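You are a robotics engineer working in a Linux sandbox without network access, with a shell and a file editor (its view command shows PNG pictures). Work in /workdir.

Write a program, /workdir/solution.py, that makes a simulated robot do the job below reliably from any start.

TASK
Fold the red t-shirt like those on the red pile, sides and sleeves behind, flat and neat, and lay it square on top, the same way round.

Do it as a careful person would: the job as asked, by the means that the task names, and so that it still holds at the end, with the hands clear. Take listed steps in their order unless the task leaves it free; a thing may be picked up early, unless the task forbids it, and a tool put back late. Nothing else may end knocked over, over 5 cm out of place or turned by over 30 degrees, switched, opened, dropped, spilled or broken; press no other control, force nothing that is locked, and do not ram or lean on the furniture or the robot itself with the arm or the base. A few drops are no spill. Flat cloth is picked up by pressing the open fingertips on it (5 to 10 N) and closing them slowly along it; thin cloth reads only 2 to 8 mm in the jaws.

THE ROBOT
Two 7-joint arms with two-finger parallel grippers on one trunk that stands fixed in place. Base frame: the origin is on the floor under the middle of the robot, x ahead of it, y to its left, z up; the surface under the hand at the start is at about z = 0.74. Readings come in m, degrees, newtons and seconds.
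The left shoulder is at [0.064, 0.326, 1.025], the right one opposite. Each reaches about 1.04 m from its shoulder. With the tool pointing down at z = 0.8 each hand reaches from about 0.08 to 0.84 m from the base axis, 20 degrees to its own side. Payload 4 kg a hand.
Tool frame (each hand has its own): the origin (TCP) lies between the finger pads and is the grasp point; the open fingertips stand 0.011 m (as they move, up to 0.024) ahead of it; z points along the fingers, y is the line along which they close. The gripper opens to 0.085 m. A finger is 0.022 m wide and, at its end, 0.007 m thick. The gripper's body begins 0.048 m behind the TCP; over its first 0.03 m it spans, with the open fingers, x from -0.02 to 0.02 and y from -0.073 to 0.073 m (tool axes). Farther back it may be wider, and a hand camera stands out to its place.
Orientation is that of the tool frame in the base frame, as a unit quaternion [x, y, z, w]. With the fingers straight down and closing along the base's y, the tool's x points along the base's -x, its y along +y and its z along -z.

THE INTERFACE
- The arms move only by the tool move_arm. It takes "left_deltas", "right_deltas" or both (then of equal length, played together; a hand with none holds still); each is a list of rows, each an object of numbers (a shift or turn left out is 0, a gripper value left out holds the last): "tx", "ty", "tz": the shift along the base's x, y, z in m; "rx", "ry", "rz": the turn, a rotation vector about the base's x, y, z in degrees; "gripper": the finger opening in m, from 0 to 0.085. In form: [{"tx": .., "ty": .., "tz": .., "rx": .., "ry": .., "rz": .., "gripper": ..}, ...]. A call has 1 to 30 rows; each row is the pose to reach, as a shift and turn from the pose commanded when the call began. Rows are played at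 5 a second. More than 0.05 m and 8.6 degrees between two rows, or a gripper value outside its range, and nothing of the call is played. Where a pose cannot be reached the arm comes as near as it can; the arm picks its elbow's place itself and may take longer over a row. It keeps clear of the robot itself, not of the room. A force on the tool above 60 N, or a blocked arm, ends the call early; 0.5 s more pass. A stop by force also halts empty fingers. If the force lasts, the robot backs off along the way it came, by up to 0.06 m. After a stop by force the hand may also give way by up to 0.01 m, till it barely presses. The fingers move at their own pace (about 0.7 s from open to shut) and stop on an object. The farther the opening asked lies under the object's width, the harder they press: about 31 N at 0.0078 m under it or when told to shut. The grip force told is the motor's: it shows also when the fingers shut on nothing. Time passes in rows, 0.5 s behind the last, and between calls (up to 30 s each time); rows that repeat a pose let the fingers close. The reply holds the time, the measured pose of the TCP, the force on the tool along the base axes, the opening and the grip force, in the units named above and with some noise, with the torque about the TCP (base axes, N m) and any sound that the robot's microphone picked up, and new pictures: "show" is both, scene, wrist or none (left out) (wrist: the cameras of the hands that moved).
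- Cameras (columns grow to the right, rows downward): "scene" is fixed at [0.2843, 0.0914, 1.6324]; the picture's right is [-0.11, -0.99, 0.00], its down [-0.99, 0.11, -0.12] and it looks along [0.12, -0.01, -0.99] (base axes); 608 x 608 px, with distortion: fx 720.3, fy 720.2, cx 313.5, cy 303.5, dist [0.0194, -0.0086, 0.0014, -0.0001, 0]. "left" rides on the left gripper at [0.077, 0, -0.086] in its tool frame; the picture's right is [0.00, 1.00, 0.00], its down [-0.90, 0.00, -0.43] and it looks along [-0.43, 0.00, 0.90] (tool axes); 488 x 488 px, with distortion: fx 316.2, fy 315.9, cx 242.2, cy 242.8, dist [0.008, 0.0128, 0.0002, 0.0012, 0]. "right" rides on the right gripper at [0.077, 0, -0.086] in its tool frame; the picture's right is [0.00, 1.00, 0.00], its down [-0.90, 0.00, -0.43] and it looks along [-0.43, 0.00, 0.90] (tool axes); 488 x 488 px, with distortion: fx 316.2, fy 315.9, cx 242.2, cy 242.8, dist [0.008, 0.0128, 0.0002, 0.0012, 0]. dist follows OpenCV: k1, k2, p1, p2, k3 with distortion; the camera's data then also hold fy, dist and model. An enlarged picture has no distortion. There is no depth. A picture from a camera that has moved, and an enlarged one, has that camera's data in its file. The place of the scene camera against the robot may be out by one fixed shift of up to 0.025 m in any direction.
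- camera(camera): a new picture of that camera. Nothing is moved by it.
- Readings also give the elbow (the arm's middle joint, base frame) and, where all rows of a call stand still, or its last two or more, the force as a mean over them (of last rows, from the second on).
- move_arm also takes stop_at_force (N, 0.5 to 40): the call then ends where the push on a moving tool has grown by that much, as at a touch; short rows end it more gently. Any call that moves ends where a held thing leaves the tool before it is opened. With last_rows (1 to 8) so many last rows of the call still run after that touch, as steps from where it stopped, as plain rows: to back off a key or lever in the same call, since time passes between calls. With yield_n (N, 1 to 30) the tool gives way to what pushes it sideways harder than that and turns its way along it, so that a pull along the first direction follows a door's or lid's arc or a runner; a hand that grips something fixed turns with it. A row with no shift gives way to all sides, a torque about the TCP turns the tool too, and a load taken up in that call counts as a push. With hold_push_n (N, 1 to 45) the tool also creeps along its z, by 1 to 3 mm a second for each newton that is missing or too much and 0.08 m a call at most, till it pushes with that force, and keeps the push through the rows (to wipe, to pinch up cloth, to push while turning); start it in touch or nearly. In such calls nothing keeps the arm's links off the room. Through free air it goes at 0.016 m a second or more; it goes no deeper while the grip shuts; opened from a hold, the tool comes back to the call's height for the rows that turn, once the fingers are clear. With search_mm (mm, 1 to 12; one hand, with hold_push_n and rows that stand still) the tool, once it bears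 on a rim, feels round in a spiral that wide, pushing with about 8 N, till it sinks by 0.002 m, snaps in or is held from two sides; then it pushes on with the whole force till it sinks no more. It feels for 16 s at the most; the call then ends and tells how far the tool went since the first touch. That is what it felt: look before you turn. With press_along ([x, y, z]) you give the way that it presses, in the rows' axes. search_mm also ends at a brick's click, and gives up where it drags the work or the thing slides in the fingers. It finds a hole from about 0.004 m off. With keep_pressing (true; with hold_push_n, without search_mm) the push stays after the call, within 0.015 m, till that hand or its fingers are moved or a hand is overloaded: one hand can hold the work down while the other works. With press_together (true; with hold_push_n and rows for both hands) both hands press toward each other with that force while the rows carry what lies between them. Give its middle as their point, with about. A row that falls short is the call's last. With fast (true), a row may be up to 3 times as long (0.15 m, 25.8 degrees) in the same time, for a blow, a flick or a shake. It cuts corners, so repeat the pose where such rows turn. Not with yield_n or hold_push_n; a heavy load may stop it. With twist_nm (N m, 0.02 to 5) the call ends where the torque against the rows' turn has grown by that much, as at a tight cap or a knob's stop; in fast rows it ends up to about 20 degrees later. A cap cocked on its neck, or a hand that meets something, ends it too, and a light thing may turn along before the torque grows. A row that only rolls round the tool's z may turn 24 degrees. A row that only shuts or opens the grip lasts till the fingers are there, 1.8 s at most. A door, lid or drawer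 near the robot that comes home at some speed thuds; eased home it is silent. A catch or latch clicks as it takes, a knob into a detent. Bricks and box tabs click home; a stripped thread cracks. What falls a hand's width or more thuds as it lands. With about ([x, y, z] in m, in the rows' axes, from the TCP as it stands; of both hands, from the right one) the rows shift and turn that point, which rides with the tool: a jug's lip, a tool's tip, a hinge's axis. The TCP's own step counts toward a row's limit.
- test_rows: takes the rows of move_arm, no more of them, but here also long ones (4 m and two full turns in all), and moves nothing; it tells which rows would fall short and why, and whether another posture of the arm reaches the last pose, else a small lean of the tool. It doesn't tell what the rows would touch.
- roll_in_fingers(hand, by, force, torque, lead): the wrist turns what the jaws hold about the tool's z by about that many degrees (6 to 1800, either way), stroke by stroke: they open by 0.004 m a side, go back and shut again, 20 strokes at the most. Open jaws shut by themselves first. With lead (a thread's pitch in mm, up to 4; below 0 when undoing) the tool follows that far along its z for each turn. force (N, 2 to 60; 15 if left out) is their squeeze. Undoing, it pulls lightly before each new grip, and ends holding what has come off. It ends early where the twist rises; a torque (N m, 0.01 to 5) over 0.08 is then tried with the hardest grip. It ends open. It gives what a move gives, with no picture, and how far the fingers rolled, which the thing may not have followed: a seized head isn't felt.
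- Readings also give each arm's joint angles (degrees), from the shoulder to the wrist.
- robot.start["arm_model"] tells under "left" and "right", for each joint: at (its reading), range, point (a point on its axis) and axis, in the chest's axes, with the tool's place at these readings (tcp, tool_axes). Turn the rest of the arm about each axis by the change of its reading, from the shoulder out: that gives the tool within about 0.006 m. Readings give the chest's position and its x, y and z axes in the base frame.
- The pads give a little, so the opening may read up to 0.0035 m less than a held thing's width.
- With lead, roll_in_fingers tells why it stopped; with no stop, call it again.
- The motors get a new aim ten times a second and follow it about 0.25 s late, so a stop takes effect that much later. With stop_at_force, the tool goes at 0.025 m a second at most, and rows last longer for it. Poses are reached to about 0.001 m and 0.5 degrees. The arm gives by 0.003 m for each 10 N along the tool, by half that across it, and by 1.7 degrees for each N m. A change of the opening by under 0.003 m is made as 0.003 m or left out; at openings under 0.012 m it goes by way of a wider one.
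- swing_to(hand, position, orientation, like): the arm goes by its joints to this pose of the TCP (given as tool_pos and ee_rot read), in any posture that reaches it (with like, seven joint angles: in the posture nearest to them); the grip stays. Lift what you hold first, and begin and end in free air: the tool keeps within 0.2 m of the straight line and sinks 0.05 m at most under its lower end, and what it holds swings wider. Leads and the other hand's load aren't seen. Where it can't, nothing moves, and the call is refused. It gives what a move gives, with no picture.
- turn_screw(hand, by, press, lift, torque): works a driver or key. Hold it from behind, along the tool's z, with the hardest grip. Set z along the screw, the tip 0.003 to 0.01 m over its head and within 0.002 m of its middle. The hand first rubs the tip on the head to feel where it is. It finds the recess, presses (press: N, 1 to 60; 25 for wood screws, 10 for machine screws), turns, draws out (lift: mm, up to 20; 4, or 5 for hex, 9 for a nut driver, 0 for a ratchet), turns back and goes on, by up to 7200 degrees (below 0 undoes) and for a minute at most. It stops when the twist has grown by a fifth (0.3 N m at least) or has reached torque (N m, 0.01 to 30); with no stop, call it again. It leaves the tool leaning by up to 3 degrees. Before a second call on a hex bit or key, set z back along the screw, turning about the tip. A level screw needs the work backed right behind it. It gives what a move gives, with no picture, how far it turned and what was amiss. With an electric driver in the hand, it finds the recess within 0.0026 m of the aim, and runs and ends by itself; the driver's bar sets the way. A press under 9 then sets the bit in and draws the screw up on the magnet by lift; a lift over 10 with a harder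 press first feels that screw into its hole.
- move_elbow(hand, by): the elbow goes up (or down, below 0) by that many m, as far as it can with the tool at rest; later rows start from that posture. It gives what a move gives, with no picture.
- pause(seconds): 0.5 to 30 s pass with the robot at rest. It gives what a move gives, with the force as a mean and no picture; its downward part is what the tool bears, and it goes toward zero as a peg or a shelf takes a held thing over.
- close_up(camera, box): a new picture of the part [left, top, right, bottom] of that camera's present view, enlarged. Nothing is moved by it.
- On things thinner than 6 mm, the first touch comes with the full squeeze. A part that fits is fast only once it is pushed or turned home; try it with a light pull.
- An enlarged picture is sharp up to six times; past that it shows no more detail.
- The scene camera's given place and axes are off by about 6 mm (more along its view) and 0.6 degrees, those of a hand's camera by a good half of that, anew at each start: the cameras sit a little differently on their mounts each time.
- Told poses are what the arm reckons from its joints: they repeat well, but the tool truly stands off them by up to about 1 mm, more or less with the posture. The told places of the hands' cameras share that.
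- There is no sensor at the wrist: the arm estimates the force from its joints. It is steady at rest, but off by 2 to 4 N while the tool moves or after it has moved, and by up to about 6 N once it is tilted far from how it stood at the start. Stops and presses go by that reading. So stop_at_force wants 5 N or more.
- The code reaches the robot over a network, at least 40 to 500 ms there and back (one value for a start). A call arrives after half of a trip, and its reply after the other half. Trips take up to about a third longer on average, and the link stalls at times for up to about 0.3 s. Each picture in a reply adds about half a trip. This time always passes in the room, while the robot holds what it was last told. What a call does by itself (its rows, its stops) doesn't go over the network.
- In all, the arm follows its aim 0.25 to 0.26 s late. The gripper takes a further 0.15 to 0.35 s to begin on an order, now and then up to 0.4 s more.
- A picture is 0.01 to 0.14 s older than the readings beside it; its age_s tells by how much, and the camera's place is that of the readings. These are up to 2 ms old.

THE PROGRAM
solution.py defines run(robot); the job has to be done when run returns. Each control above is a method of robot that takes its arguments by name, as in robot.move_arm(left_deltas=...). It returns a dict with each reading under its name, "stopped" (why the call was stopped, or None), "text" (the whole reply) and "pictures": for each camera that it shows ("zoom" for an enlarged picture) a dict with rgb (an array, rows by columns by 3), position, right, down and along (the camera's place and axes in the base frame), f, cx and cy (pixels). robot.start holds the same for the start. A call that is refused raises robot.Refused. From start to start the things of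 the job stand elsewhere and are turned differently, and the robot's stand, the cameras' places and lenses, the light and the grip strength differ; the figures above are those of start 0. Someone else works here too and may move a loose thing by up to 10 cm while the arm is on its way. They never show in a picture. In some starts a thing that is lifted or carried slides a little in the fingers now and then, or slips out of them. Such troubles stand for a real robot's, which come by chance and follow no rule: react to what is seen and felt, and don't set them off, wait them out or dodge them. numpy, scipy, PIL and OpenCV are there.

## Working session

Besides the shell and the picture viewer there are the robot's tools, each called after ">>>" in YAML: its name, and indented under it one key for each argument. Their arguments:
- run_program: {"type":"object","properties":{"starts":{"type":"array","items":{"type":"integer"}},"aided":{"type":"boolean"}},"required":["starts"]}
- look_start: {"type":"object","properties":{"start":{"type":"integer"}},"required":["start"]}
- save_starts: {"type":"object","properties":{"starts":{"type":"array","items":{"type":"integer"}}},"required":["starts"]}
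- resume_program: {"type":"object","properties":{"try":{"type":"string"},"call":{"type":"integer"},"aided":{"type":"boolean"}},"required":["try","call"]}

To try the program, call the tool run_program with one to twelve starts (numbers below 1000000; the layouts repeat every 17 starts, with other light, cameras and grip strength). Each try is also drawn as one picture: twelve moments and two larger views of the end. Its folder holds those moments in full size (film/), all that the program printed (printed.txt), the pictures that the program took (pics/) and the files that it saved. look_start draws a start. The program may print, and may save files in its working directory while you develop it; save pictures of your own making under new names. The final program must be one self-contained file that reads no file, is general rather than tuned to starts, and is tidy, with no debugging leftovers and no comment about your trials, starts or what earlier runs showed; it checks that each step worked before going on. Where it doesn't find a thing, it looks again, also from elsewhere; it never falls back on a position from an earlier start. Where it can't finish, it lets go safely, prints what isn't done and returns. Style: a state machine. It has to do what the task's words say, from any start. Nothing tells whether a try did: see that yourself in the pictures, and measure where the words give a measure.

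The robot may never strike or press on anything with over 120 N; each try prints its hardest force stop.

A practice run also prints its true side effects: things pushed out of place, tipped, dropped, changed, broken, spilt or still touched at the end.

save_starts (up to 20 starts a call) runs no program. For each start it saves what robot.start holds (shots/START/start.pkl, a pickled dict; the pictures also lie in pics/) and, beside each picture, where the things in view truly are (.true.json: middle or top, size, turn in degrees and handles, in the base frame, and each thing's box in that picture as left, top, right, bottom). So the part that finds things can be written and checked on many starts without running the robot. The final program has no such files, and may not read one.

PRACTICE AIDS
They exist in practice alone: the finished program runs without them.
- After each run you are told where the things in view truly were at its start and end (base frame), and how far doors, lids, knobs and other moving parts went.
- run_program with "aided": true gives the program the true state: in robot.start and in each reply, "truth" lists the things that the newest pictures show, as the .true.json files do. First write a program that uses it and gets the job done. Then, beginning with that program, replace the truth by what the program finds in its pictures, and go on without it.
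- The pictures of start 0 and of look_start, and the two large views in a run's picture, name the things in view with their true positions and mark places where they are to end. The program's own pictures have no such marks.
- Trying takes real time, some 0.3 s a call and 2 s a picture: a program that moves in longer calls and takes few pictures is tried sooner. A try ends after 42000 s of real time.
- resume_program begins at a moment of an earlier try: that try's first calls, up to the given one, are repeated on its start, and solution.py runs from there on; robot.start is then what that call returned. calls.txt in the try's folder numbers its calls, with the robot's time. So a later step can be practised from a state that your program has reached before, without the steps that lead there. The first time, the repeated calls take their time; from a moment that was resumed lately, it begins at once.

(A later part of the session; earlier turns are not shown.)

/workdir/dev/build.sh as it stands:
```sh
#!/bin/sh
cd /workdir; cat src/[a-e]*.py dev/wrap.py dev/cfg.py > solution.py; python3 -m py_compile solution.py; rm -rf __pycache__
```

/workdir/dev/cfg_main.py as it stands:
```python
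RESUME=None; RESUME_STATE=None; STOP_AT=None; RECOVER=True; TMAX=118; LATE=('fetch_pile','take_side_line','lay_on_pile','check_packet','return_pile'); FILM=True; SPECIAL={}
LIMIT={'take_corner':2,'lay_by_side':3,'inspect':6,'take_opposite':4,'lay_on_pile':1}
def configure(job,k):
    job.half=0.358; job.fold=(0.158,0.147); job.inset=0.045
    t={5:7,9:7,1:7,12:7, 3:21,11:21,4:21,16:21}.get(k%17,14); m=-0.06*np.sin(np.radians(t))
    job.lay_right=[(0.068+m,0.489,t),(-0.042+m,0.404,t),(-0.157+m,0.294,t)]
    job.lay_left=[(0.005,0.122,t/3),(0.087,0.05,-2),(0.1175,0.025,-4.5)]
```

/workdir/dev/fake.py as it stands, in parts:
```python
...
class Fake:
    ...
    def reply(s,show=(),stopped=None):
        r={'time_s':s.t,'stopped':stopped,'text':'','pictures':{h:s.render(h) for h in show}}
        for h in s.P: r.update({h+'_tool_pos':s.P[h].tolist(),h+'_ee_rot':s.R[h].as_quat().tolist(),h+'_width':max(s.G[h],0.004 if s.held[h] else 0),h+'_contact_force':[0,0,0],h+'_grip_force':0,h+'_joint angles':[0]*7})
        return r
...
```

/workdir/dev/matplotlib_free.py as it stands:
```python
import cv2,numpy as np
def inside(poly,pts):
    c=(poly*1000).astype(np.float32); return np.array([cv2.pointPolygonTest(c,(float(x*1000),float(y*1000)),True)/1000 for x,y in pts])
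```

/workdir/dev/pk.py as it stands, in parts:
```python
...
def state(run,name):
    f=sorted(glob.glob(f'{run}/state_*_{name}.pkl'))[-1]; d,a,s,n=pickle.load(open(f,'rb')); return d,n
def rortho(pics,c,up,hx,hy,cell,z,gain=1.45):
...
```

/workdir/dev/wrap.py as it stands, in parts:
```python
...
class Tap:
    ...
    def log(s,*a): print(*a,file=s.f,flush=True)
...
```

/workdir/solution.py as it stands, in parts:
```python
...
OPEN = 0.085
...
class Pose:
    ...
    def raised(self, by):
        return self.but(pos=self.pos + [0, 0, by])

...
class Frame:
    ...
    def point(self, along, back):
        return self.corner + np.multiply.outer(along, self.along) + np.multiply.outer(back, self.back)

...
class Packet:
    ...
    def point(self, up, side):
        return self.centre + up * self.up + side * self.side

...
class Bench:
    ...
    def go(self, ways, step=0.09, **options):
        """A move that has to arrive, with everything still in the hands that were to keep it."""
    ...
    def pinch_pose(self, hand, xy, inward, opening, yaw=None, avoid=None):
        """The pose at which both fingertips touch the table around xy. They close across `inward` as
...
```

>>> run_program:
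  starts: [1,6,10,16,7,2,4,12,13,14,11,15]
  aided: true

```text
start 1: the program ran to its end; ended at 89 s after 25 calls; force stops 0; side effects: none; picture: runs/015_start1/film.png
truly, at the start (base frame, m): red t-shirt middle [0.609, 0.198, 0.781], its own corners (two of the hem, then the upper outer ends) [[0.485, 0.27, 0.742], [0.613, 0.217, 0.741], [0.508, 0.141, 0.743], [0.558, 0.29, 0.741]], the middle of its top edge [0.744, 0.159, 0.749], 13% lying open; folded red t-shirt middle [0.704, -0.206, 0.769], turned -108.0 degrees
truly, at the end (base frame, m): red t-shirt middle [0.609, 0.198, 0.781], its own corners (two of the hem, then the upper outer ends) [[0.485, 0.27, 0.742], [0.613, 0.217, 0.741], [0.508, 0.141, 0.743], [0.558, 0.29, 0.741]], the middle of its top edge [0.744, 0.159, 0.749], 13% lying open; folded red t-shirt middle [0.704, -0.206, 0.769], turned -108.0 degrees; folded red t-shirt middle [0.704, -0.205, 0.749], turned -111.0 degrees

start 6: the program ran to its end; ended at 81 s after 25 calls; force stops 0; side effects: none; picture: runs/015_start6/film.png
truly, at the start (base frame, m): red t-shirt middle [0.549, 0.065, 0.781], its own corners (two of the hem, then the upper outer ends) [[0.42, 0.127, 0.742], [0.552, 0.084, 0.741], [0.453, 0.0, 0.743], [0.491, 0.153, 0.741]], the middle of its top edge [0.687, 0.037, 0.749], 13% lying open; folded red t-shirt middle [0.657, -0.333, 0.769], turned -110.0 degrees; folded red t-shirt middle [0.656, -0.333, 0.749], turned -112.0 degrees
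truly, at the end (base frame, m): red t-shirt middle [0.549, 0.065, 0.781], its own corners (two of the hem, then the upper outer ends) [[0.42, 0.127, 0.742], [0.552, 0.084, 0.741], [0.453, 0.0, 0.743], [0.491, 0.153, 0.741]], the middle of its top edge [0.687, 0.037, 0.749], 13% lying open; folded red t-shirt middle [0.657, -0.333, 0.769], turned -110.0 degrees; folded red t-shirt middle [0.656, -0.333, 0.749], turned -112.0 degrees

start 10: the program ran to its end; ended at 82 s after 25 calls; force stops 0; side effects: none; picture: runs/015_start10/film.png
truly, at the start (base frame, m): red t-shirt middle [0.592, -0.201, 0.781], its own corners (two of the hem, then the upper outer ends) [[0.475, -0.118, 0.742], [0.598, -0.183, 0.741], [0.487, -0.249, 0.743], [0.55, -0.104, 0.741]], the middle of its top edge [0.724, -0.252, 0.749], 13% lying open
truly, at the end (base frame, m): red t-shirt middle [0.591, -0.202, 0.78], its own corners (two of the hem, then the upper outer ends) [[0.475, -0.118, 0.742], [0.598, -0.183, 0.741], [0.487, -0.249, 0.743], [0.55, -0.104, 0.741]], the middle of its top edge [0.724, -0.252, 0.75], 13% lying open; folded red t-shirt middle [0.677, -0.647, 0.769], turned -70.0 degrees; folded red t-shirt middle [0.681, -0.656, 0.749], turned -73.0 degrees

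start 16: the program ran to its end; ended at 74 s after 25 calls; force stops 0; side effects: none; picture: runs/015_start16/film.png
truly, at the start (base frame, m): red t-shirt middle [0.575, 0.111, 0.781], its own corners (two of the hem, then the upper outer ends) [[0.437, 0.149, 0.742], [0.574, 0.13, 0.741], [0.492, 0.03, 0.743], [0.502, 0.187, 0.741]], the middle of its top edge [0.716, 0.107, 0.749], 13% lying open
truly, at the end (base frame, m): red t-shirt middle [0.575, 0.111, 0.781], its own corners (two of the hem, then the upper outer ends) [[0.437, 0.149, 0.742], [0.574, 0.13, 0.741], [0.492, 0.03, 0.743], [0.502, 0.187, 0.741]], the middle of its top edge [0.716, 0.107, 0.749], 13% lying open; folded red t-shirt middle [0.67, -0.423, 0.769], turned -93.0 degrees; folded red t-shirt middle [0.675, -0.435, 0.749], turned -96.0 degrees

start 7: the program ran to its end; ended at 106 s after 31 calls; force stops 0; side effects: none; picture: runs/015_start7/film.png
truly, at the start (base frame, m): red t-shirt middle [0.56, 0.465, 0.781], its own corners (two of the hem, then the upper outer ends) [[0.44, 0.544, 0.742], [0.565, 0.483, 0.741], [0.456, 0.414, 0.743], [0.514, 0.56, 0.741]], the middle of its top edge [0.693, 0.419, 0.749], 13% lying open; folded red t-shirt middle [0.525, -0.012, 0.769], turned -68.0 degrees; folded red t-shirt middle [0.529, -0.024, 0.749], turned -71.0 degrees
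truly, at the end (base frame, m): red t-shirt middle [0.561, 0.464, 0.777], its own corners (two of the hem, then the upper outer ends) [[0.439, 0.544, 0.742], [0.565, 0.483, 0.741], [0.456, 0.413, 0.744], [0.514, 0.561, 0.741]], the middle of its top edge [0.693, 0.418, 0.75], 13% lying open; folded red t-shirt middle [0.521, -0.02, 0.769], turned -69.0 degrees; folded red t-shirt middle [0.527, -0.033, 0.749], turned -70.0 degrees

start 2: the program ran to its end; ended at 95 s after 26 calls; force stops 0; side effects: none; picture: runs/015_start2/film.png
truly, at the start (base frame, m): red t-shirt middle [0.509, -0.376, 0.781], its own corners (two of the hem, then the upper outer ends) [[0.381, -0.311, 0.742], [0.512, -0.357, 0.741], [0.412, -0.439, 0.743], [0.452, -0.287, 0.741]], the middle of its top edge [0.646, -0.407, 0.749], 13% lying open; folded red t-shirt middle [0.589, -0.77, 0.769], turned -73.0 degrees; folded red t-shirt middle [0.593, -0.776, 0.749], turned -75.0 degrees
truly, at the end (base frame, m): red t-shirt middle [0.509, -0.376, 0.781], its own corners (two of the hem, then the upper outer ends) [[0.381, -0.311, 0.742], [0.512, -0.357, 0.741], [0.412, -0.439, 0.743], [0.452, -0.287, 0.741]], the middle of its top edge [0.646, -0.407, 0.749], 13% lying open; folded red t-shirt middle [0.589, -0.77, 0.769], turned -73.0 degrees; folded red t-shirt middle [0.593, -0.776, 0.749], turned -75.0 degrees

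start 4: the program ran to its end; ended at 84 s after 26 calls; force stops 0; side effects: none; picture: runs/015_start4/film.png
truly, at the start (base frame, m): red t-shirt middle [0.413, -0.352, 0.781], its own corners (two of the hem, then the upper outer ends) [[0.275, -0.313, 0.742], [0.412, -0.333, 0.741], [0.33, -0.433, 0.743], [0.34, -0.276, 0.741]], the middle of its top edge [0.554, -0.356, 0.749], 13% lying open; folded red t-shirt middle [0.491, -0.733, 0.769], turned -97.0 degrees; folded red t-shirt middle [0.494, -0.744, 0.749], turned -100.0 degrees
truly, at the end (base frame, m): red t-shirt middle [0.413, -0.352, 0.781], its own corners (two of the hem, then the upper outer ends) [[0.275, -0.313, 0.742], [0.412, -0.333, 0.741], [0.33, -0.433, 0.743], [0.34, -0.276, 0.741]], the middle of its top edge [0.554, -0.356, 0.749], 13% lying open; folded red t-shirt middle [0.491, -0.733, 0.769], turned -97.0 degrees; folded red t-shirt middle [0.494, -0.744, 0.749], turned -100.0 degrees

start 12: the program ran to its end; ended at 92 s after 25 calls; force stops 0; side effects: none; picture: runs/015_start12/film.png
truly, at the start (base frame, m): red t-shirt middle [0.391, -0.118, 0.781], its own corners (two of the hem, then the upper outer ends) [[0.248, -0.122, 0.742], [0.384, -0.1, 0.741], [0.336, -0.22, 0.743], [0.299, -0.067, 0.741]], the middle of its top edge [0.526, -0.08, 0.749], 13% lying open; folded red t-shirt middle [0.487, -0.45, 0.769], turned -80.0 degrees; folded red t-shirt middle [0.491, -0.449, 0.749], turned -83.0 degrees
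truly, at the end (base frame, m): red t-shirt middle [0.391, -0.118, 0.781], its own corners (two of the hem, then the upper outer ends) [[0.248, -0.122, 0.742], [0.384, -0.1, 0.741], [0.336, -0.22, 0.743], [0.299, -0.067, 0.741]], the middle of its top edge [0.526, -0.08, 0.749], 13% lying open; folded red t-shirt middle [0.487, -0.45, 0.769], turned -80.0 degrees; folded red t-shirt middle [0.491, -0.449, 0.749], turned -83.0 degrees

start 13: the program ran to its end; ended at 83 s after 25 calls; force stops 0; side effects: none; picture: runs/015_start13/film.png
truly, at the start (base frame, m): red t-shirt middle [0.424, -0.223, 0.781], its own corners (two of the hem, then the upper outer ends) [[0.28, -0.219, 0.742], [0.418, -0.205, 0.741], [0.362, -0.321, 0.743], [0.335, -0.166, 0.741]], the middle of its top edge [0.561, -0.193, 0.749], 13% lying open; folded red t-shirt middle [0.497, -0.558, 0.769], turned -96.0 degrees; folded red t-shirt middle [0.501, -0.572, 0.749], turned -98.0 degrees
truly, at the end (base frame, m): red t-shirt middle [0.424, -0.223, 0.781], its own corners (two of the hem, then the upper outer ends) [[0.28, -0.219, 0.742], [0.418, -0.205, 0.741], [0.362, -0.321, 0.743], [0.335, -0.166, 0.741]], the middle of its top edge [0.561, -0.193, 0.749], 13% lying open; folded red t-shirt middle [0.497, -0.558, 0.769], turned -96.0 degrees; folded red t-shirt middle [0.501, -0.572, 0.749], turned -98.0 degrees

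start 14: the program ran to its end; ended at 81 s after 25 calls; force stops 0; side effects: none; picture: runs/015_start14/film.png
truly, at the start (base frame, m): red t-shirt middle [0.59, -0.126, 0.781], its own corners (two of the hem, then the upper outer ends) [[0.447, -0.117, 0.742], [0.586, -0.108, 0.741], [0.526, -0.222, 0.743], [0.504, -0.066, 0.741]], the middle of its top edge [0.729, -0.101, 0.749], 13% lying open
truly, at the end (base frame, m): red t-shirt middle [0.584, -0.128, 0.777], its own corners (two of the hem, then the upper outer ends) [[0.446, -0.118, 0.742], [0.586, -0.108, 0.742], [0.526, -0.222, 0.742], [0.502, -0.066, 0.741]], the middle of its top edge [0.729, -0.101, 0.75], 13% lying open; folded red t-shirt middle [0.575, -0.492, 0.769], turned -70.0 degrees; folded red t-shirt middle [0.579, -0.502, 0.749], turned -72.0 degrees

start 11: the program ran to its end; ended at 80 s after 25 calls; force stops 0; side effects: none; picture: runs/015_start11/film.png
truly, at the start (base frame, m): red t-shirt middle [0.451, 0.17, 0.781], its own corners (two of the hem, then the upper outer ends) [[0.335, 0.254, 0.742], [0.457, 0.188, 0.741], [0.346, 0.123, 0.743], [0.409, 0.267, 0.741]], the middle of its top edge [0.583, 0.119, 0.749], 13% lying open; folded red t-shirt middle [0.488, -0.253, 0.769], turned -106.0 degrees; folded red t-shirt middle [0.488, -0.254, 0.749], turned -108.0 degrees
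truly, at the end (base frame, m): red t-shirt middle [0.45, 0.174, 0.778], its own corners (two of the hem, then the upper outer ends) [[0.334, 0.254, 0.742], [0.457, 0.189, 0.741], [0.346, 0.123, 0.742], [0.409, 0.267, 0.741]], the middle of its top edge [0.583, 0.119, 0.75], 13% lying open; folded red t-shirt middle [0.488, -0.253, 0.769], turned -106.0 degrees; folded red t-shirt middle [0.488, -0.254, 0.749], turned -108.0 degrees

start 15: the program ran to its end; ended at 87 s after 24 calls; force stops 0; side effects: none; picture: runs/015_start15/film.png
truly, at the start (base frame, m): red t-shirt middle [0.516, -0.534, 0.781], its own corners (two of the hem, then the upper outer ends) [[0.471, -0.397, 0.742], [0.531, -0.523, 0.741], [0.403, -0.509, 0.743], [0.539, -0.431, 0.741]], the middle of its top edge [0.59, -0.653, 0.749], 13% lying open; folded red t-shirt middle [0.26, -0.743, 0.769], turned -122.0 degrees; folded red t-shirt middle [0.262, -0.747, 0.749], turned -125.0 degrees
truly, at the end (base frame, m): red t-shirt middle [0.516, -0.534, 0.781], its own corners (two of the hem, then the upper outer ends) [[0.471, -0.397, 0.742], [0.531, -0.523, 0.741], [0.402, -0.509, 0.743], [0.539, -0.431, 0.741]], the middle of its top edge [0.59, -0.653, 0.75], 13% lying open; folded red t-shirt middle [0.26, -0.743, 0.769], turned -122.0 degrees; folded red t-shirt middle [0.262, -0.747, 0.749], turned -125.0 degrees
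half the cloth lies out of reach
```

```bash
cd /workdir; grep -E 'short|SETB|REFUSED' runs/015_start*/log.txt | sed -E 's/runs.015_//; s/.log.txt//; s/ F\[[^]]*\]//g; s/ g[0-9]+//g' | cut -c1-330; for k in 1 6 10 16 7 2 4 12 13 14 11 15; do echo $k $(grep -E '^piece|half plan|hover' runs/015_start$k/log.txt | sed 's/hover//' | tr -s ' ' | tail -6) swings $(grep -c swin runs/015_start$k/log.txt); done; grep -E 'table|pile|swin' runs/015_start7/log.txt | cut -c1-130
```

```text
start15:SETBACK the cloth lies out of reach
1 half plan 0.212 left 0 [19. 4.] right 6 [20. 7.] piece [0.449 0.212] 15 work [ 0.703 -0.21 ] right 0 [15. 5.] left 0 [-0. -0.] swings 2
6 half plan 0.034 left 0 [21. 3.] right 0 [1. 0.] piece [0.441 0.147] 25 work [ 0.649 -0.284] right 0 [-0. -0.] left 0 [-0. -0.] swings 2
10 half plan 0.066 left 0 [31. 2.] right 0 [-0. -0.] piece [0.478 0.103] 20 work [ 0.641 -0.279] right 0 [-0. -0.] left 0 [-0. -0.] swings 2
16 half plan 0.034 left 0 [23. 3.] right 0 [-0. -0.] piece [0.47 0.118] 20 work [ 0.64 -0.289] right 0 [-0. -0.] left 0 [-0. -0.] swings 2
7 half plan 0.059 left 0 [21. 3.] right 9 [14. 4.] piece [0.418 0.162] 25 work [ 0.539 -0.237] right 0 [-0. -0.] left 0 [-0. -0.] swings 2
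2 half plan 0.038 left -15 [40. 2.] right 0 [-0. -0.] piece [ 0.54 -0.126] 90 work [ 0.546 -0.353] right 0 [ 0. -0.] left 0 [ 0. -0.] swings 2
4 half plan 0.008 left -3 [33. 9.] right 0 [-0. -0.] piece [ 0.473 -0.107] 56 work [ 0.488 -0.401] left 0 [-0. -0.] right 0 [-0. -0.] swings 2
12 half plan 0.009 left 0 [27. 1.] right 0 [-0. -0.] piece [0.446 0.088] 25 work [ 0.489 -0.31 ] right 0 [-0. -0.] left 0 [-0. -0.] swings 2
13 half plan 0.002 left 0 [30. 4.] right 0 [-0. -0.] piece [ 0.488 -0.014] 20 work [ 0.471 -0.396] left 0 [-0. -0.] right 0 [-0. -0.] swings 2
14 half plan 0.003 left 0 [26. 1.] right 0 [-0. -0.] piece [0.482 0.062] 25 work [ 0.56 -0.352] right 0 [-0. -0.] left 0 [-0. -0.] swings 2
11 half plan 0.015 left 0 [16. 2.] right 3 [19. 4.] piece [0.45 0.097] 30 work [ 0.489 -0.258] right 0 [-0. -0.] left 0 [-0. -0.] swings 2
15 left 0 [-0. 0.] right 0 [-0. 0.] half plan 0.861 piece [ 0.596 -0.454] 56 work [ 0.674 -0.322] left 9 [ -4. -10.] right 0 [-0. -0.] swings 4
1 7.9s/12 swin0 l[0.4,0.3599,1.3009] w85.3 F[1.4,-0.8,-0.1] g0 J[-3,-6,2,68,0,98,5] 
2 15.0s/25 swin0 r[0.4,-0.3601,1.3006] w85.3 F[0.5,2.3,2.1] g0 J[1,-6,5,68,1,98,4] 
table [0.249 1.046] 0.2 0.784 pile [ 0.523 -0.009] -68.4 0.27 0.352 print 0.0075 len 1.49
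   pile [ 0.539 -0.237] -68.2
   pile [ 0.54  -0.237] -67.6
   pile [ 0.521 -0.014] -68.7
```

```bash
cd /workdir; cat >> dev/cfg_main.py <<'E'
    check=job.check_packet
    def check_packet():
        nxt=check(); job.note('== pat')
        for up in(-0.11,0.04):
            p=job.pinch_pose('right',job.pile.point(up,-0.105),job.pile.side,OPEN)
            job.go({'right':[p.raised(0.14),p.raised(0.085)]},step=[0.09,0.04])
            job.go({'right':p.raised(0.04)},0.005,stop_at_force=6)
            job.go({'right':p.raised(0.14)},0.04)
        return check()
    job.check_packet=check_packet
E
cp dev/cfg_main.py dev/cfg.py; sh dev/build.sh; FLAT=1 OMP_NUM_THREADS=1 python3 dev/fake.py 5 11 2>&1 | tail; grep -E '^==|SETB|Error' /tmp/fake_start11/log.txt | tr '\n' ' '; rm -rf dev/src_v6; cp -r src dev/src_v6; cp solution.py dev/solution_016.py
```

```text
setback in take_side_line the fingers pinched too little
setback in take_side_line the fingers pinched too little
setback in take_side_line the fingers pinched too little
too often take_side_line
5 done 85
setback in take_side_line the fingers pinched too little
setback in take_side_line the fingers pinched too little
setback in take_side_line the fingers pinched too little
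too often take_side_line
11 done 85
== survey == make_room == take_corner == inspect == fold_in_half == fetch_pile == take_side_line SETBACK the fingers pinched too little == take_side_line SETBACK the fingers pinched too little == take_side_line SETBACK the fingers pinched too little 
```

```bash
cd /workdir; sed -i "s/0.004 if s.held\[h\] else 0/0.007 if s.held[h] else 0/" dev/fake.py; FLAT=1 OMP_NUM_THREADS=1 python3 dev/fake.py 5 11 2>&1 | tail; grep -E '==|SETB|Error' /tmp/fake_start11/log.txt | tr '\n' ' '
```

```text
5 done 88
11 done 87
== survey == make_room == take_corner == inspect == fold_in_half == fetch_pile == take_side_line == lay_on_pile == check_packet    == pat == return_pile 
```

>>> run_program:
  starts: [5,9,1,12,3,11,4,16,8,7,10,2]
  aided: true

```text
start 5: the program ran to its end; ended at 225 s after 74 calls; force stops 0; side effects: none; picture: runs/016_start5/film.png
truly, at the start (base frame, m): red t-shirt middle [0.486, 0.143, 0.781], its own corners (two of the hem, then the upper outer ends) [[0.352, 0.193, 0.742], [0.487, 0.162, 0.741], [0.397, 0.07, 0.743], [0.421, 0.225, 0.741]], the middle of its top edge [0.626, 0.127, 0.749], 13% lying open; folded red t-shirt middle [0.488, -0.279, 0.769], turned -97.0 degrees; folded red t-shirt middle [0.491, -0.291, 0.749], turned -100.0 degrees
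truly, at the end (base frame, m): red t-shirt middle [0.472, -0.282, 0.791], its own corners (two of the hem, then the upper outer ends) [[0.614, -0.234, 0.79], [0.588, -0.32, 0.792], [0.537, -0.26, 0.78], [0.516, -0.314, 0.788]], the middle of its top edge [0.653, -0.309, 0.781], 29% lying open; folded red t-shirt middle [0.488, -0.279, 0.769], turned -97.0 degrees; folded red t-shirt middle [0.491, -0.291, 0.749], turned -100.0 degrees

start 9: the program ran to its end; ended at 284 s after 77 calls; force stops 0; side effects: none; picture: runs/016_start9/film.png
truly, at the start (base frame, m): red t-shirt middle [0.499, -0.104, 0.781], its own corners (two of the hem, then the upper outer ends) [[0.355, -0.098, 0.742], [0.493, -0.086, 0.741], [0.436, -0.201, 0.743], [0.411, -0.046, 0.741]], the middle of its top edge [0.637, -0.076, 0.749], 13% lying open
truly, at the end (base frame, m): red t-shirt middle [0.505, -0.526, 0.794], its own corners (two of the hem, then the upper outer ends) [[0.578, -0.431, 0.798], [0.635, -0.561, 0.784], [0.569, -0.497, 0.78], [0.598, -0.423, 0.792]], the middle of its top edge [0.689, -0.565, 0.781], 29% lying open; folded red t-shirt middle [0.519, -0.529, 0.769], turned -96.0 degrees; folded red t-shirt middle [0.523, -0.538, 0.749], turned -98.0 degrees
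setback in take_side_line the fingers pinched too little

start 1: the program ran to its end; ended at 148 s after 44 calls; force stops 0; side effects: st tee is still touched; picture: runs/016_start1/film.png
truly, at the start (base frame, m): red t-shirt middle [0.609, 0.198, 0.781], its own corners (two of the hem, then the upper outer ends) [[0.485, 0.27, 0.742], [0.613, 0.217, 0.741], [0.508, 0.141, 0.743], [0.558, 0.29, 0.741]], the middle of its top edge [0.744, 0.159, 0.749], 13% lying open; folded red t-shirt middle [0.704, -0.206, 0.769], turned -108.0 degrees
truly, at the end (base frame, m): red t-shirt middle [0.539, 0.313, 0.747], its own corners (two of the hem, then the upper outer ends) [[0.41, 0.712, 0.752], [0.699, 0.41, 0.741], [0.355, 0.006, 0.742], [0.841, 0.366, 0.742]], the middle of its top edge [0.63, 0.072, 0.742], 57% lying open; folded red t-shirt middle [0.704, -0.206, 0.769], turned -108.0 degrees; folded red t-shirt middle [0.704, -0.205, 0.749], turned -111.0 degrees
setback in take_opposite the cloth slipped out of the left hand
too late lay_by_side

start 12: the program ran to its end; ended at 129 s after 36 calls; force stops 0; side effects: st tee is still touched; picture: runs/016_start12/film.png
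truly, at the start (base frame, m): red t-shirt middle [0.391, -0.118, 0.781], its own corners (two of the hem, then the upper outer ends) [[0.248, -0.122, 0.742], [0.384, -0.1, 0.741], [0.336, -0.22, 0.743], [0.299, -0.067, 0.741]], the middle of its top edge [0.526, -0.08, 0.749], 13% lying open; folded red t-shirt middle [0.487, -0.45, 0.769], turned -80.0 degrees; folded red t-shirt middle [0.491, -0.449, 0.749], turned -83.0 degrees
truly, at the end (base frame, m): red t-shirt middle [0.665, 0.062, 0.744], its own corners (two of the hem, then the upper outer ends) [[0.888, 0.424, 0.742], [0.497, 0.419, 0.746], [0.345, -0.131, 0.752], [0.776, -0.102, 0.741]], the middle of its top edge [0.669, -0.242, 0.742], 86% lying open; folded red t-shirt middle [0.487, -0.45, 0.769], turned -80.0 degrees; folded red t-shirt middle [0.491, -0.449, 0.749], turned -83.0 degrees
too late lay_by_side

start 3: the program ran to its end; ended at 141 s after 44 calls; force stops 0; side effects: st tee is still touched; picture: runs/016_start3/film.png
truly, at the start (base frame, m): red t-shirt middle [0.41, 0.039, 0.781], its own corners (two of the hem, then the upper outer ends) [[0.268, 0.024, 0.742], [0.403, 0.056, 0.741], [0.363, -0.066, 0.743], [0.315, 0.083, 0.741]], the middle of its top edge [0.543, 0.087, 0.749], 13% lying open; folded red t-shirt middle [0.536, -0.39, 0.769], turned -96.0 degrees; folded red t-shirt middle [0.54, -0.403, 0.749], turned -99.0 degrees
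truly, at the end (base frame, m): red t-shirt middle [0.511, 0.281, 0.76], its own corners (two of the hem, then the upper outer ends) [[0.539, -0.053, 0.746], [0.489, 0.04, 0.764], [0.516, 0.346, 0.775], [0.505, 0.159, 0.774]], the middle of its top edge [0.506, 0.395, 0.796], 24% lying open; folded red t-shirt middle [0.536, -0.39, 0.769], turned -96.0 degrees; folded red t-shirt middle [0.54, -0.403, 0.749], turned -99.0 degrees
too late take_opposite

start 11: the program ran to its end; ended at 200 s after 65 calls; force stops 0; side effects: none; picture: runs/016_start11/film.png
truly, at the start (base frame, m): red t-shirt middle [0.451, 0.17, 0.781], its own corners (two of the hem, then the upper outer ends) [[0.335, 0.254, 0.742], [0.457, 0.188, 0.741], [0.346, 0.123, 0.743], [0.409, 0.267, 0.741]], the middle of its top edge [0.583, 0.119, 0.749], 13% lying open; folded red t-shirt middle [0.488, -0.253, 0.769], turned -106.0 degrees; folded red t-shirt middle [0.488, -0.254, 0.749], turned -108.0 degrees
truly, at the end (base frame, m): red t-shirt middle [0.469, -0.257, 0.791], its own corners (two of the hem, then the upper outer ends) [[0.63, -0.21, 0.781], [0.575, -0.314, 0.799], [0.534, -0.228, 0.78], [0.537, -0.277, 0.798]], the middle of its top edge [0.638, -0.317, 0.781], 29% lying open; folded red t-shirt middle [0.488, -0.253, 0.769], turned -106.0 degrees; folded red t-shirt middle [0.488, -0.254, 0.749], turned -108.0 degrees

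start 4: the program ran to its end; ended at 137 s after 46 calls; force stops 0; side effects: st tee is still touched; picture: runs/016_start4/film.png
truly, at the start (base frame, m): red t-shirt middle [0.413, -0.352, 0.781], its own corners (two of the hem, then the upper outer ends) [[0.275, -0.313, 0.742], [0.412, -0.333, 0.741], [0.33, -0.433, 0.743], [0.34, -0.276, 0.741]], the middle of its top edge [0.554, -0.356, 0.749], 13% lying open; folded red t-shirt middle [0.491, -0.733, 0.769], turned -97.0 degrees; folded red t-shirt middle [0.494, -0.744, 0.749], turned -100.0 degrees
truly, at the end (base frame, m): red t-shirt middle [0.488, -0.09, 0.746], its own corners (two of the hem, then the upper outer ends) [[0.336, 0.24, 0.748], [0.612, -0.016, 0.742], [0.371, -0.483, 0.742], [0.753, 0.07, 0.747]], the middle of its top edge [0.677, -0.257, 0.742], 62% lying open
setback in take_opposite the cloth slipped out of the left hand
too late lay_by_side

start 16: the program ran to its end; ended at 229 s after 69 calls; force stops 0; side effects: none; picture: runs/016_start16/film.png
truly, at the start (base frame, m): red t-shirt middle [0.575, 0.111, 0.781], its own corners (two of the hem, then the upper outer ends) [[0.437, 0.149, 0.742], [0.574, 0.13, 0.741], [0.492, 0.03, 0.743], [0.502, 0.187, 0.741]], the middle of its top edge [0.716, 0.107, 0.749], 13% lying open
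truly, at the end (base frame, m): red t-shirt middle [0.655, -0.426, 0.792], its own corners (two of the hem, then the upper outer ends) [[0.785, -0.365, 0.781], [0.795, -0.48, 0.788], [0.715, -0.397, 0.781], [0.721, -0.429, 0.786]], the middle of its top edge [0.829, -0.445, 0.781], 28% lying open; folded red t-shirt middle [0.664, -0.416, 0.769], turned -93.0 degrees; folded red t-shirt middle [0.668, -0.423, 0.749], turned -95.0 degrees

start 8: the program ran to its end; ended at 245 s after 68 calls; force stops 0; side effects: none; picture: runs/016_start8/film.png
truly, at the start (base frame, m): red t-shirt middle [0.546, 0.017, 0.781], its own corners (two of the hem, then the upper outer ends) [[0.439, 0.112, 0.742], [0.554, 0.034, 0.741], [0.436, -0.02, 0.743], [0.514, 0.117, 0.741]], the middle of its top edge [0.671, -0.049, 0.749], 13% lying open; folded red t-shirt middle [0.584, -0.385, 0.769], turned -92.0 degrees; folded red t-shirt middle [0.589, -0.396, 0.749], turned -94.0 degrees
truly, at the end (base frame, m): red t-shirt middle [0.558, -0.388, 0.791], its own corners (two of the hem, then the upper outer ends) [[0.687, -0.334, 0.781], [0.683, -0.409, 0.786], [0.617, -0.363, 0.78], [0.607, -0.413, 0.796]], the middle of its top edge [0.736, -0.407, 0.781], 30% lying open; folded red t-shirt middle [0.578, -0.377, 0.769], turned -92.0 degrees

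start 7: the program ran to its end; ended at 121 s after 36 calls; force stops 0; side effects: st pile was pushed out of place; picture: runs/016_start7/film.png
truly, at the start (base frame, m): red t-shirt middle [0.56, 0.465, 0.781], its own corners (two of the hem, then the upper outer ends) [[0.44, 0.544, 0.742], [0.565, 0.483, 0.741], [0.456, 0.414, 0.743], [0.514, 0.56, 0.741]], the middle of its top edge [0.693, 0.419, 0.749], 13% lying open; folded red t-shirt middle [0.525, -0.012, 0.769], turned -68.0 degrees; folded red t-shirt middle [0.529, -0.024, 0.749], turned -71.0 degrees
truly, at the end (base frame, m): red t-shirt middle [0.604, 0.298, 0.749], its own corners (two of the hem, then the upper outer ends) [[0.742, 0.709, 0.745], [0.37, 0.482, 0.75], [0.598, 0.0, 0.755], [0.389, 0.31, 0.741]], the middle of its top edge [0.654, 0.044, 0.742], 48% lying open
too late take_corner

start 10: the program ran to its end; ended at 237 s after 73 calls; force stops 0; side effects: none; picture: runs/016_start10/film.png
truly, at the start (base frame, m): red t-shirt middle [0.592, -0.201, 0.781], its own corners (two of the hem, then the upper outer ends) [[0.475, -0.118, 0.742], [0.598, -0.183, 0.741], [0.487, -0.249, 0.743], [0.55, -0.104, 0.741]], the middle of its top edge [0.724, -0.252, 0.749], 13% lying open
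truly, at the end (base frame, m): red t-shirt middle [0.674, -0.666, 0.79], its own corners (two of the hem, then the upper outer ends) [[0.795, -0.531, 0.781], [0.8, -0.65, 0.781], [0.717, -0.647, 0.78], [0.737, -0.673, 0.788]], the middle of its top edge [0.843, -0.614, 0.781], 30% lying open

start 2: the program ran to its end; ended at 271 s after 73 calls; force stops 0; side effects: none; picture: runs/016_start2/film.png
truly, at the start (base frame, m): red t-shirt middle [0.509, -0.376, 0.781], its own corners (two of the hem, then the upper outer ends) [[0.381, -0.311, 0.742], [0.512, -0.357, 0.741], [0.412, -0.439, 0.743], [0.452, -0.287, 0.741]], the middle of its top edge [0.646, -0.407, 0.749], 13% lying open; folded red t-shirt middle [0.589, -0.77, 0.769], turned -73.0 degrees; folded red t-shirt middle [0.593, -0.776, 0.749], turned -75.0 degrees
truly, at the end (base frame, m): red t-shirt middle [0.578, -0.775, 0.792], its own corners (two of the hem, then the upper outer ends) [[0.687, -0.689, 0.781], [0.716, -0.757, 0.784], [0.619, -0.728, 0.78], [0.627, -0.769, 0.798]], the middle of its top edge [0.753, -0.736, 0.781], 29% lying open; folded red t-shirt middle [0.595, -0.76, 0.769], turned -72.0 degrees; folded red t-shirt middle [0.597, -0.756, 0.749], turned -74.0 degrees
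```

```bash
cd /workdir; sed -i "s/f=sorted(glob.glob(f'{run}\/state_\*_{name}.pkl'))\[-1\]/f=sorted(glob.glob(f'{run}\/state_*_{name}.pkl'))[-1]/" dev/pk.py; python3 dev/pk.py o.png 4 016_5 016_9 016_8 016_10 016_2 016_11 016_16 | cut -c1-230 | grep -v folded
```

```text
016_5 {'centre': [0.472, -0.282, 0.792], 'corners': [[0.64, -0.158, 0.805], [0.326, -0.122, 0.801], [0.314, -0.387, 0.797], [0.622, -0.445, 0.775]], 'top_z': 0.832, 'lies_open': 0.29, 'neck': [0.653, -0.307, 0.781]} 
016_9 {'centre': [0.489, -0.365, 0.795], 'corners': [[0.622, -0.241, 0.818], [0.321, -0.23, 0.8], [0.303, -0.443, 0.791], [0.658, -0.529, 0.78]], 'top_z': 0.84, 'lies_open': 0.29, 'neck': [0.673, -0.399, 0.781]} 
016_8 {'centre': [0.556, -0.335, 0.793], 'corners': [[0.728, -0.465, 0.793], [0.701, -0.185, 0.796], [0.396, -0.179, 0.801], [0.441, -0.493, 0.784]], 'top_z': 0.826, 'lies_open': 0.29, 'neck': [0.734, -0.347, 0.781]} 
016_10 {'centre': [0.626, -0.297, 0.792], 'corners': [[0.832, -0.368, 0.791], [0.708, -0.101, 0.785], [0.423, -0.228, 0.811], [0.501, -0.453, 0.804]], 'top_z': 0.82, 'lies_open': 0.3, 'neck': [0.791, -0.235, 0.781]} 
016_2 {'centre': [0.521, -0.368, 0.793], 'corners': [[0.719, -0.44, 0.792], [0.612, -0.173, 0.796], [0.321, -0.295, 0.809], [0.429, -0.542, 0.803]], 'top_z': 0.822, 'lies_open': 0.29, 'neck': [0.693, -0.319, 0.781]} 
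016_11 {'centre': [0.469, -0.256, 0.792], 'corners': [[0.651, -0.152, 0.801], [0.355, -0.077, 0.803], [0.281, -0.336, 0.8], [0.602, -0.434, 0.784]], 'top_z': 0.819, 'lies_open': 0.29, 'neck': [0.638, -0.316, 0.781]} 
016_16 {'centre': [0.637, -0.295, 0.793], 'corners': [[0.799, -0.436, 0.785], [0.762, -0.144, 0.813], [0.465, -0.159, 0.797], [0.507, -0.436, 0.799]], 'top_z': 0.829, 'lies_open': 0.28, 'neck': [0.811, -0.309, 0.781]} 
```

View /workdir/o.png

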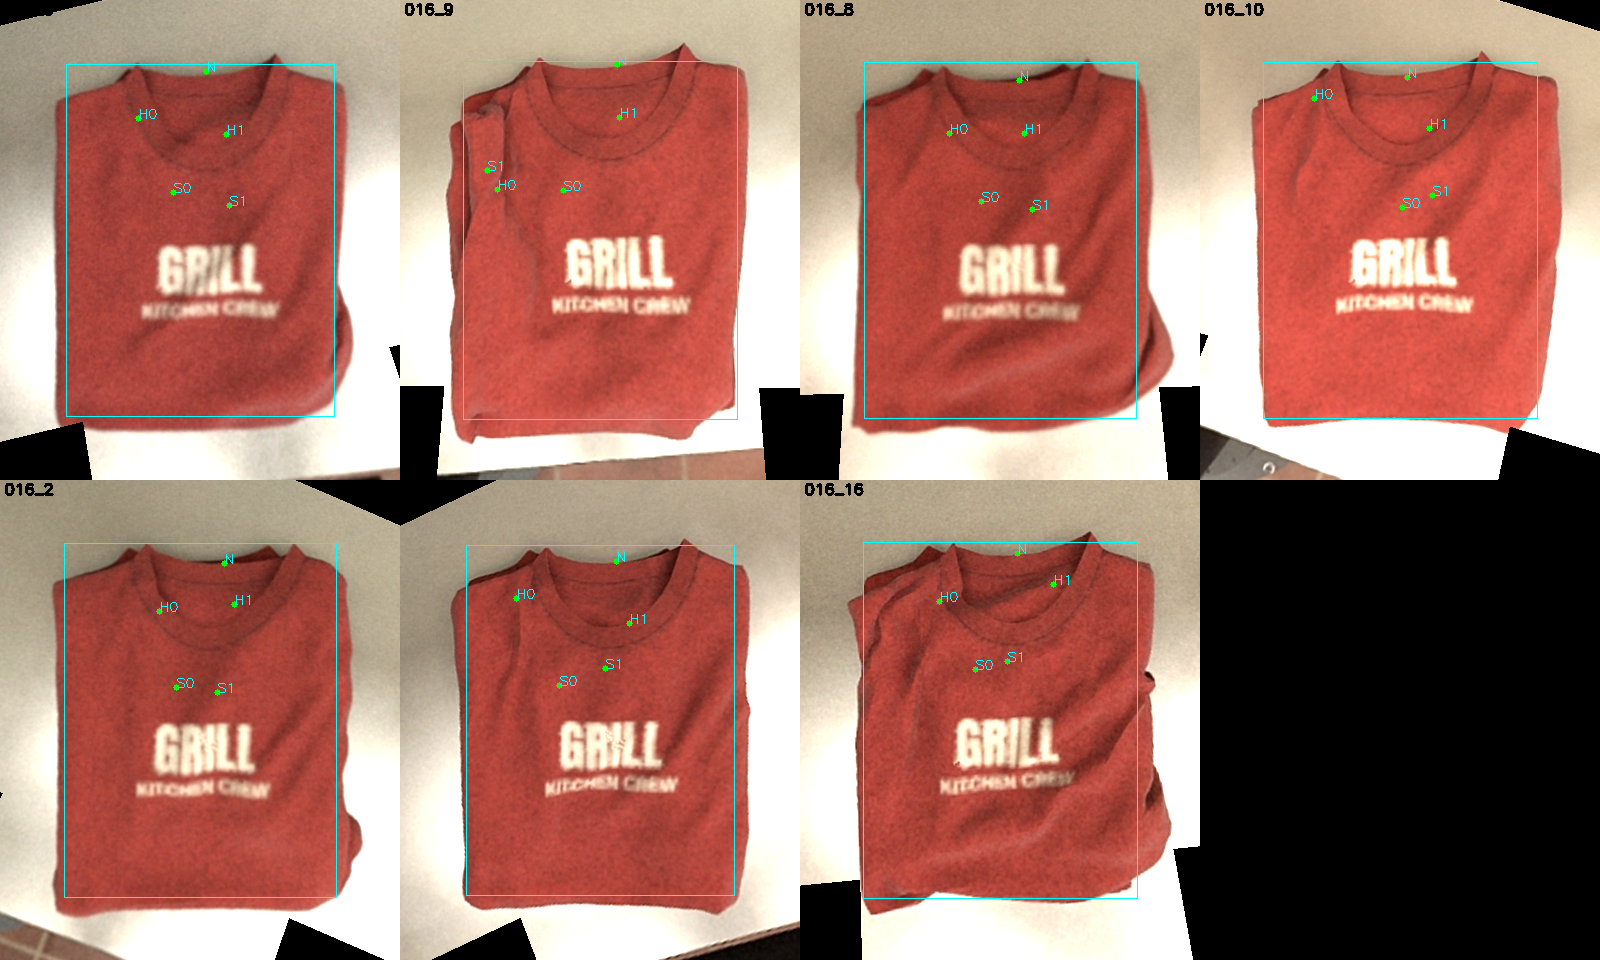

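```bash
cd /workdir; cat > dev/lg.sh <<'E'
#!/bin/sh
# lg.sh run_k from to
f=/workdir/runs/$(echo $1 | sed 's/_/_start/')/log.txt
awk -v a=$2 -v b=$3 '/^[0-9]+ /{n=$1} n>=a&&n<=b' $f | grep -v '^      T' | sed -E 's/ J\[[^]]*\]//g; s/np.float64//g; s/stopped in row.*//; s/([0-9]\.[0-9]{3})[0-9]/\1/g' | cut -c1-200
E
chmod +x dev/lg.sh; for k in 1 4; do echo "--- $k"; dev/lg.sh 016_$k 6 12; done; for k in 12 3 7; do echo "--- $k"; grep -E '^==|sides|half|SETB|lane|tension' runs/016_start$k/log.txt | sed 's/np.float64//' | cut -c1-140; done; for k in 5 9 11 16 8 10 2; do tail -4 runs/016_start$k/log.txt | grep -E '^[0-9]+ ' | tail -1 | cut -d' ' -f1-2; done
```

```text
--- 1
6 24.9s/66 move5 l[0.613,0.197,1.161] w85.3 F[0.1,-0.2,0.6] g0 r[0.359,-0.649,1.19] w85.3 F[-0.8,0.5,-1.9] g0 
   pinch {'left': ([0.491, 0.257], -15)} {'thick': 0.008}
7 28.4s/121 move6 l[0.491,0.254,0.783] w31.9 F[0.7,0.8,-1.1] g0 
8 30.3s/246 move7F l[0.492,0.257,0.766] w31.9 F[0.2,0.4,1.2] g0 
9 38.5s/675 move8 l[0.492,0.256,0.767] w7.1 F[1.6,-0.1,2.2] g4 
10 39.9s/753 move3 l[0.492,0.257,0.767] w6.8 F[2.3,0.6,1.8] g3 
== take_opposite
11 42.0s/855 move14 l[0.482,0.198,1.008] w0.0 F[0.8,-0.3,-0.4] g15 
SETBACK the cloth slipped out of the left hand
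12 45.2s/907 move6 l[0.482,0.197,1.107] w34.7 F[1.3,-0.6,-0.9] g0 r[0.360,-0.649,1.189] w34.7 F[-0.4,-1.5,-1.2] g0 
== inspect
--- 4
6 21.8s/60 move2 l[0.479,0.410,1.189] w85.2 F[0.6,-2.2,0.2] g0 r[0.490,-0.731,1.190] w85.2 F[-0.2,-0.8,-0.4] g0 
table [0.199 0.296] 0.5 0.776 pile [ 0.491 -0.731] -97.6 0.271 0.353 print 0.007 len 1.47
== make_room
== take_corner
7 25.0s/68 move6 l[0.365,-0.266,1.161] w85.2 F[-0.7,-1.4,0.0] g0 r[0.360,-0.650,1.188] w85.2 F[-2.1,-2.0,-0.3] g0 
   pinch {'left': ([0.281, -0.323], -8)} {'thick': 0.008}
8 27.7s/101 move6 l[0.280,-0.324,0.782] w31.6 F[0.3,-1.0,0.8] g0 
9 29.5s/176 move7F l[0.281,-0.324,0.766] w31.6 F[-0.1,-0.1,3.1] g0 
10 37.3s/652 move8 l[0.281,-0.323,0.767] w6.4 F[0.2,-1.0,4.7] g3 
11 38.4s/723 move3 l[0.281,-0.324,0.767] w6.4 F[-0.4,-0.4,3.8] g2 
== take_opposite
12 39.8s/802 move13 l[0.310,-0.316,0.985] w0.0 F[0.6,-1.0,-1.3] g17 
SETBACK the cloth slipped out of the left hand
--- 12
== survey
== make_room
== take_corner
== take_opposite
== lay_diagonal
   lane (-1, 0.68, 0.56, 0.76) [0.33  0.102] 0 travel 0.55
   tension 1.8 span 0.68
== inspect
   sides [(7.4, False, -48, 42), (17.4, False, -74, 16), (32.3, False, -29, -119)] print 0.005 area 0.19
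== lay_by_side
   lane ((1.0), 0.62, 0.6, 0.85) [0.869 0.119] 0 travel 0.6
   tension 2.8 span 0.62
== inspect
   sides [(6.5, False, -86, -176), (9.7, True, -87, 3), (12.3, True, -107, -17)] print 0.0061 area 0.299
   half line 0.671 -3.9 [0.446 0.408] [[0.895, 0.112], [0.449, 0.098]]
--- 3
== survey
== make_room
== take_corner
== take_opposite
== lay_diagonal
   lane (-1, 0.68, 0.56, 0.76) [0.298 0.178] 4 travel 0.55
   tension 0.1 span 0.679
== inspect
   sides [(17.2, False, 55, -35), (20.4, False, 81, -9), (20.6, False, -102, -12)] print 0.002 area 0.173
== lay_diagonal
   lane (1, 0.68, 0.56, 0.76) [0.793 0.189] 0 travel 0.56
   tension 1.5 span 0.681
== inspect
   sides [(21.5, False, 132, -138), (23.0, False, -144, 126), (24.7, False, -79, -169)] print 0.0043 area 0.13
== take_corner
== take_opposite
--- 7
== survey
== make_room
== take_corner
== take_opposite
== lay_diagonal
   lane (-1, 0.68, 0.56, 0.76) [0.284 0.343] 0 travel 0.56
   tension 2.6 span 0.68
== inspect
   sides [(13.6, False, -68, 22), (17.2, False, -32, 58), (17.6, False, 54, -36)] print 0.0053 area 0.184
== lay_diagonal
   lane (1, 0.68, 0.56, 0.76) [0.734 0.358] 0 travel 0.52
   tension 0.9 span 0.679
== inspect
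   sides [(18.3, False, 121, -149), (18.6, False, 98, -172), (19.4, False, -83, -173)] print 0.0007 area 0.161
74 225.2s/7337
77 283.2s/8441
65 200.3s/6283
69 228.6s/7507
68 244.4s/7552
73 236.3s/7081
73 270.8s/7982
```

```bash
cd /workdir; cat > dev/grips.py <<'E'
import re,glob,sys
for f in sorted(sum([glob.glob(f'/workdir/runs/{r}_start*/log.txt') for r in sys.argv[1:]],[])):
    L=open(f).read().split('\n'); state=''; out=[]
    for i,l in enumerate(L):
        if l.startswith('=='): state=l[3:]
        if l.startswith('   pinch'):
            hands=re.findall(r"'(left|right)': \(\[",l); calls=[x for x in L[i+1:i+22] if re.match(r'\d+ ',x)]
            j=1+len(hands)
            if len(calls)<=j+1: continue
            dt=float(calls[j].split()[1].split('s')[0])-float(calls[j-1].split()[1].split('s')[0])
            s=state[:8]+f' {dt:.0f}s'
            for h in hands:
                seq=[re.search(rf' {h[0]}\[.*?w([\d.]+) F\[(.*?)\] g(\d+)',c) for c in calls[j:j+3]]
                s+=' '+h[0]+':'+'>'.join(f'{m.group(1)}/{m.group(3)}' for m in seq if m)
            if any('slipped' in x for x in L[i:i+12]): s+=' SLIP'
            out.append(s)
    if any(a in '-v' for a in sys.argv[1:]): print(f.split('/')[-2],*out,sep='\n   ')
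    else: print(f.split('/')[-2][:3],f.split('start')[1][:-8],' | '.join(o[9:] for o in out if o.startswith('take_cor')))
E
python3 dev/grips.py 010 014 016 | cut -c1-110
```

```text
010 0 7s l:3.6/7>3.2/5>3.2/5 | 7s l:3.6/6>3.2/4>2.9/5
010 1 3s l:3.7/25>3.1/23>3.1/23
010 10 7s l:3.2/8>3.2/8>2.9/8
010 11 7s l:3.6/10>2.8/8>2.8/8
010 12 8s l:2.7/12>2.7/13>2.7/12
010 13 12s l:2.7/12>2.7/11>2.7/10
010 16 7s l:3.2/8>3.2/7>2.7/7 | 11s l:2.0/2>1.6/36>0.0/29 SLIP
010 2 8s l:4.4/9>3.7/6>3.2/5
010 4 7s l:3.6/6>3.2/5>3.2/5
010 5 3s l:3.5/28>3.2/29>2.7/29
010 6 7s l:3.2/7>2.8/7>3.2/7 | 7s l:3.6/11>2.8/8>2.8/8
010 7 4s l:3.7/27>3.1/27>2.8/27
014 0 8s l:2.9/25>2.4/24>2.4/24
014 11 3s l:2.5/30>2.5/30>2.5/30
014 12 3s l:2.7/30>2.3/29>2.3/29
014 13 3s l:2.7/20>2.4/20>2.7/20
014 14 7s l:4.0/10>3.3/5>2.9/5
014 2 3s l:3.2/24>2.8/21>2.8/22
014 22 3s l:2.4/29>2.4/28>2.4/29
014 3 3s l:2.6/38>2.3/39>2.3/39
014 4 3s l:2.9/20>2.9/19>2.9/19
014 5 8s l:7.6/3>3.5/23>3.2/22
014 8 3s l:2.5/37>2.5/37>2.5/36
014 9 8s l:2.9/26>2.4/26>2.4/26
016 1 8s l:7.1/4>6.8/3>0.0/15 SLIP | 3s l:3.7/23>3.7/24>3.7/23
016 10 4s l:2.9/27>2.3/26>2.3/27
016 11 3s l:2.8/25>2.5/25>2.5/25
016 12 4s l:2.7/29>2.3/29>2.3/29
016 16 3s l:2.4/34>2.4/35>2.4/34
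016 2 4s l:3.2/26>3.2/26>2.8/24
016 3 3s l:2.6/39>2.3/38>2.3/38 | 3s l:2.6/33>2.3/32>2.3/32
016 4 8s l:6.4/3>6.4/2>0.0/17 SLIP | 3s l:3.6/21>3.6/21>3.6/21
016 5 3s l:3.2/22>2.7/22>2.7/22
016 7 12s l:8.1/2>3.1/21>2.8/19
016 8 8s l:2.5/39>2.5/40>2.5/40
016 9 8s l:2.9/24>2.4/24>2.4/24
```

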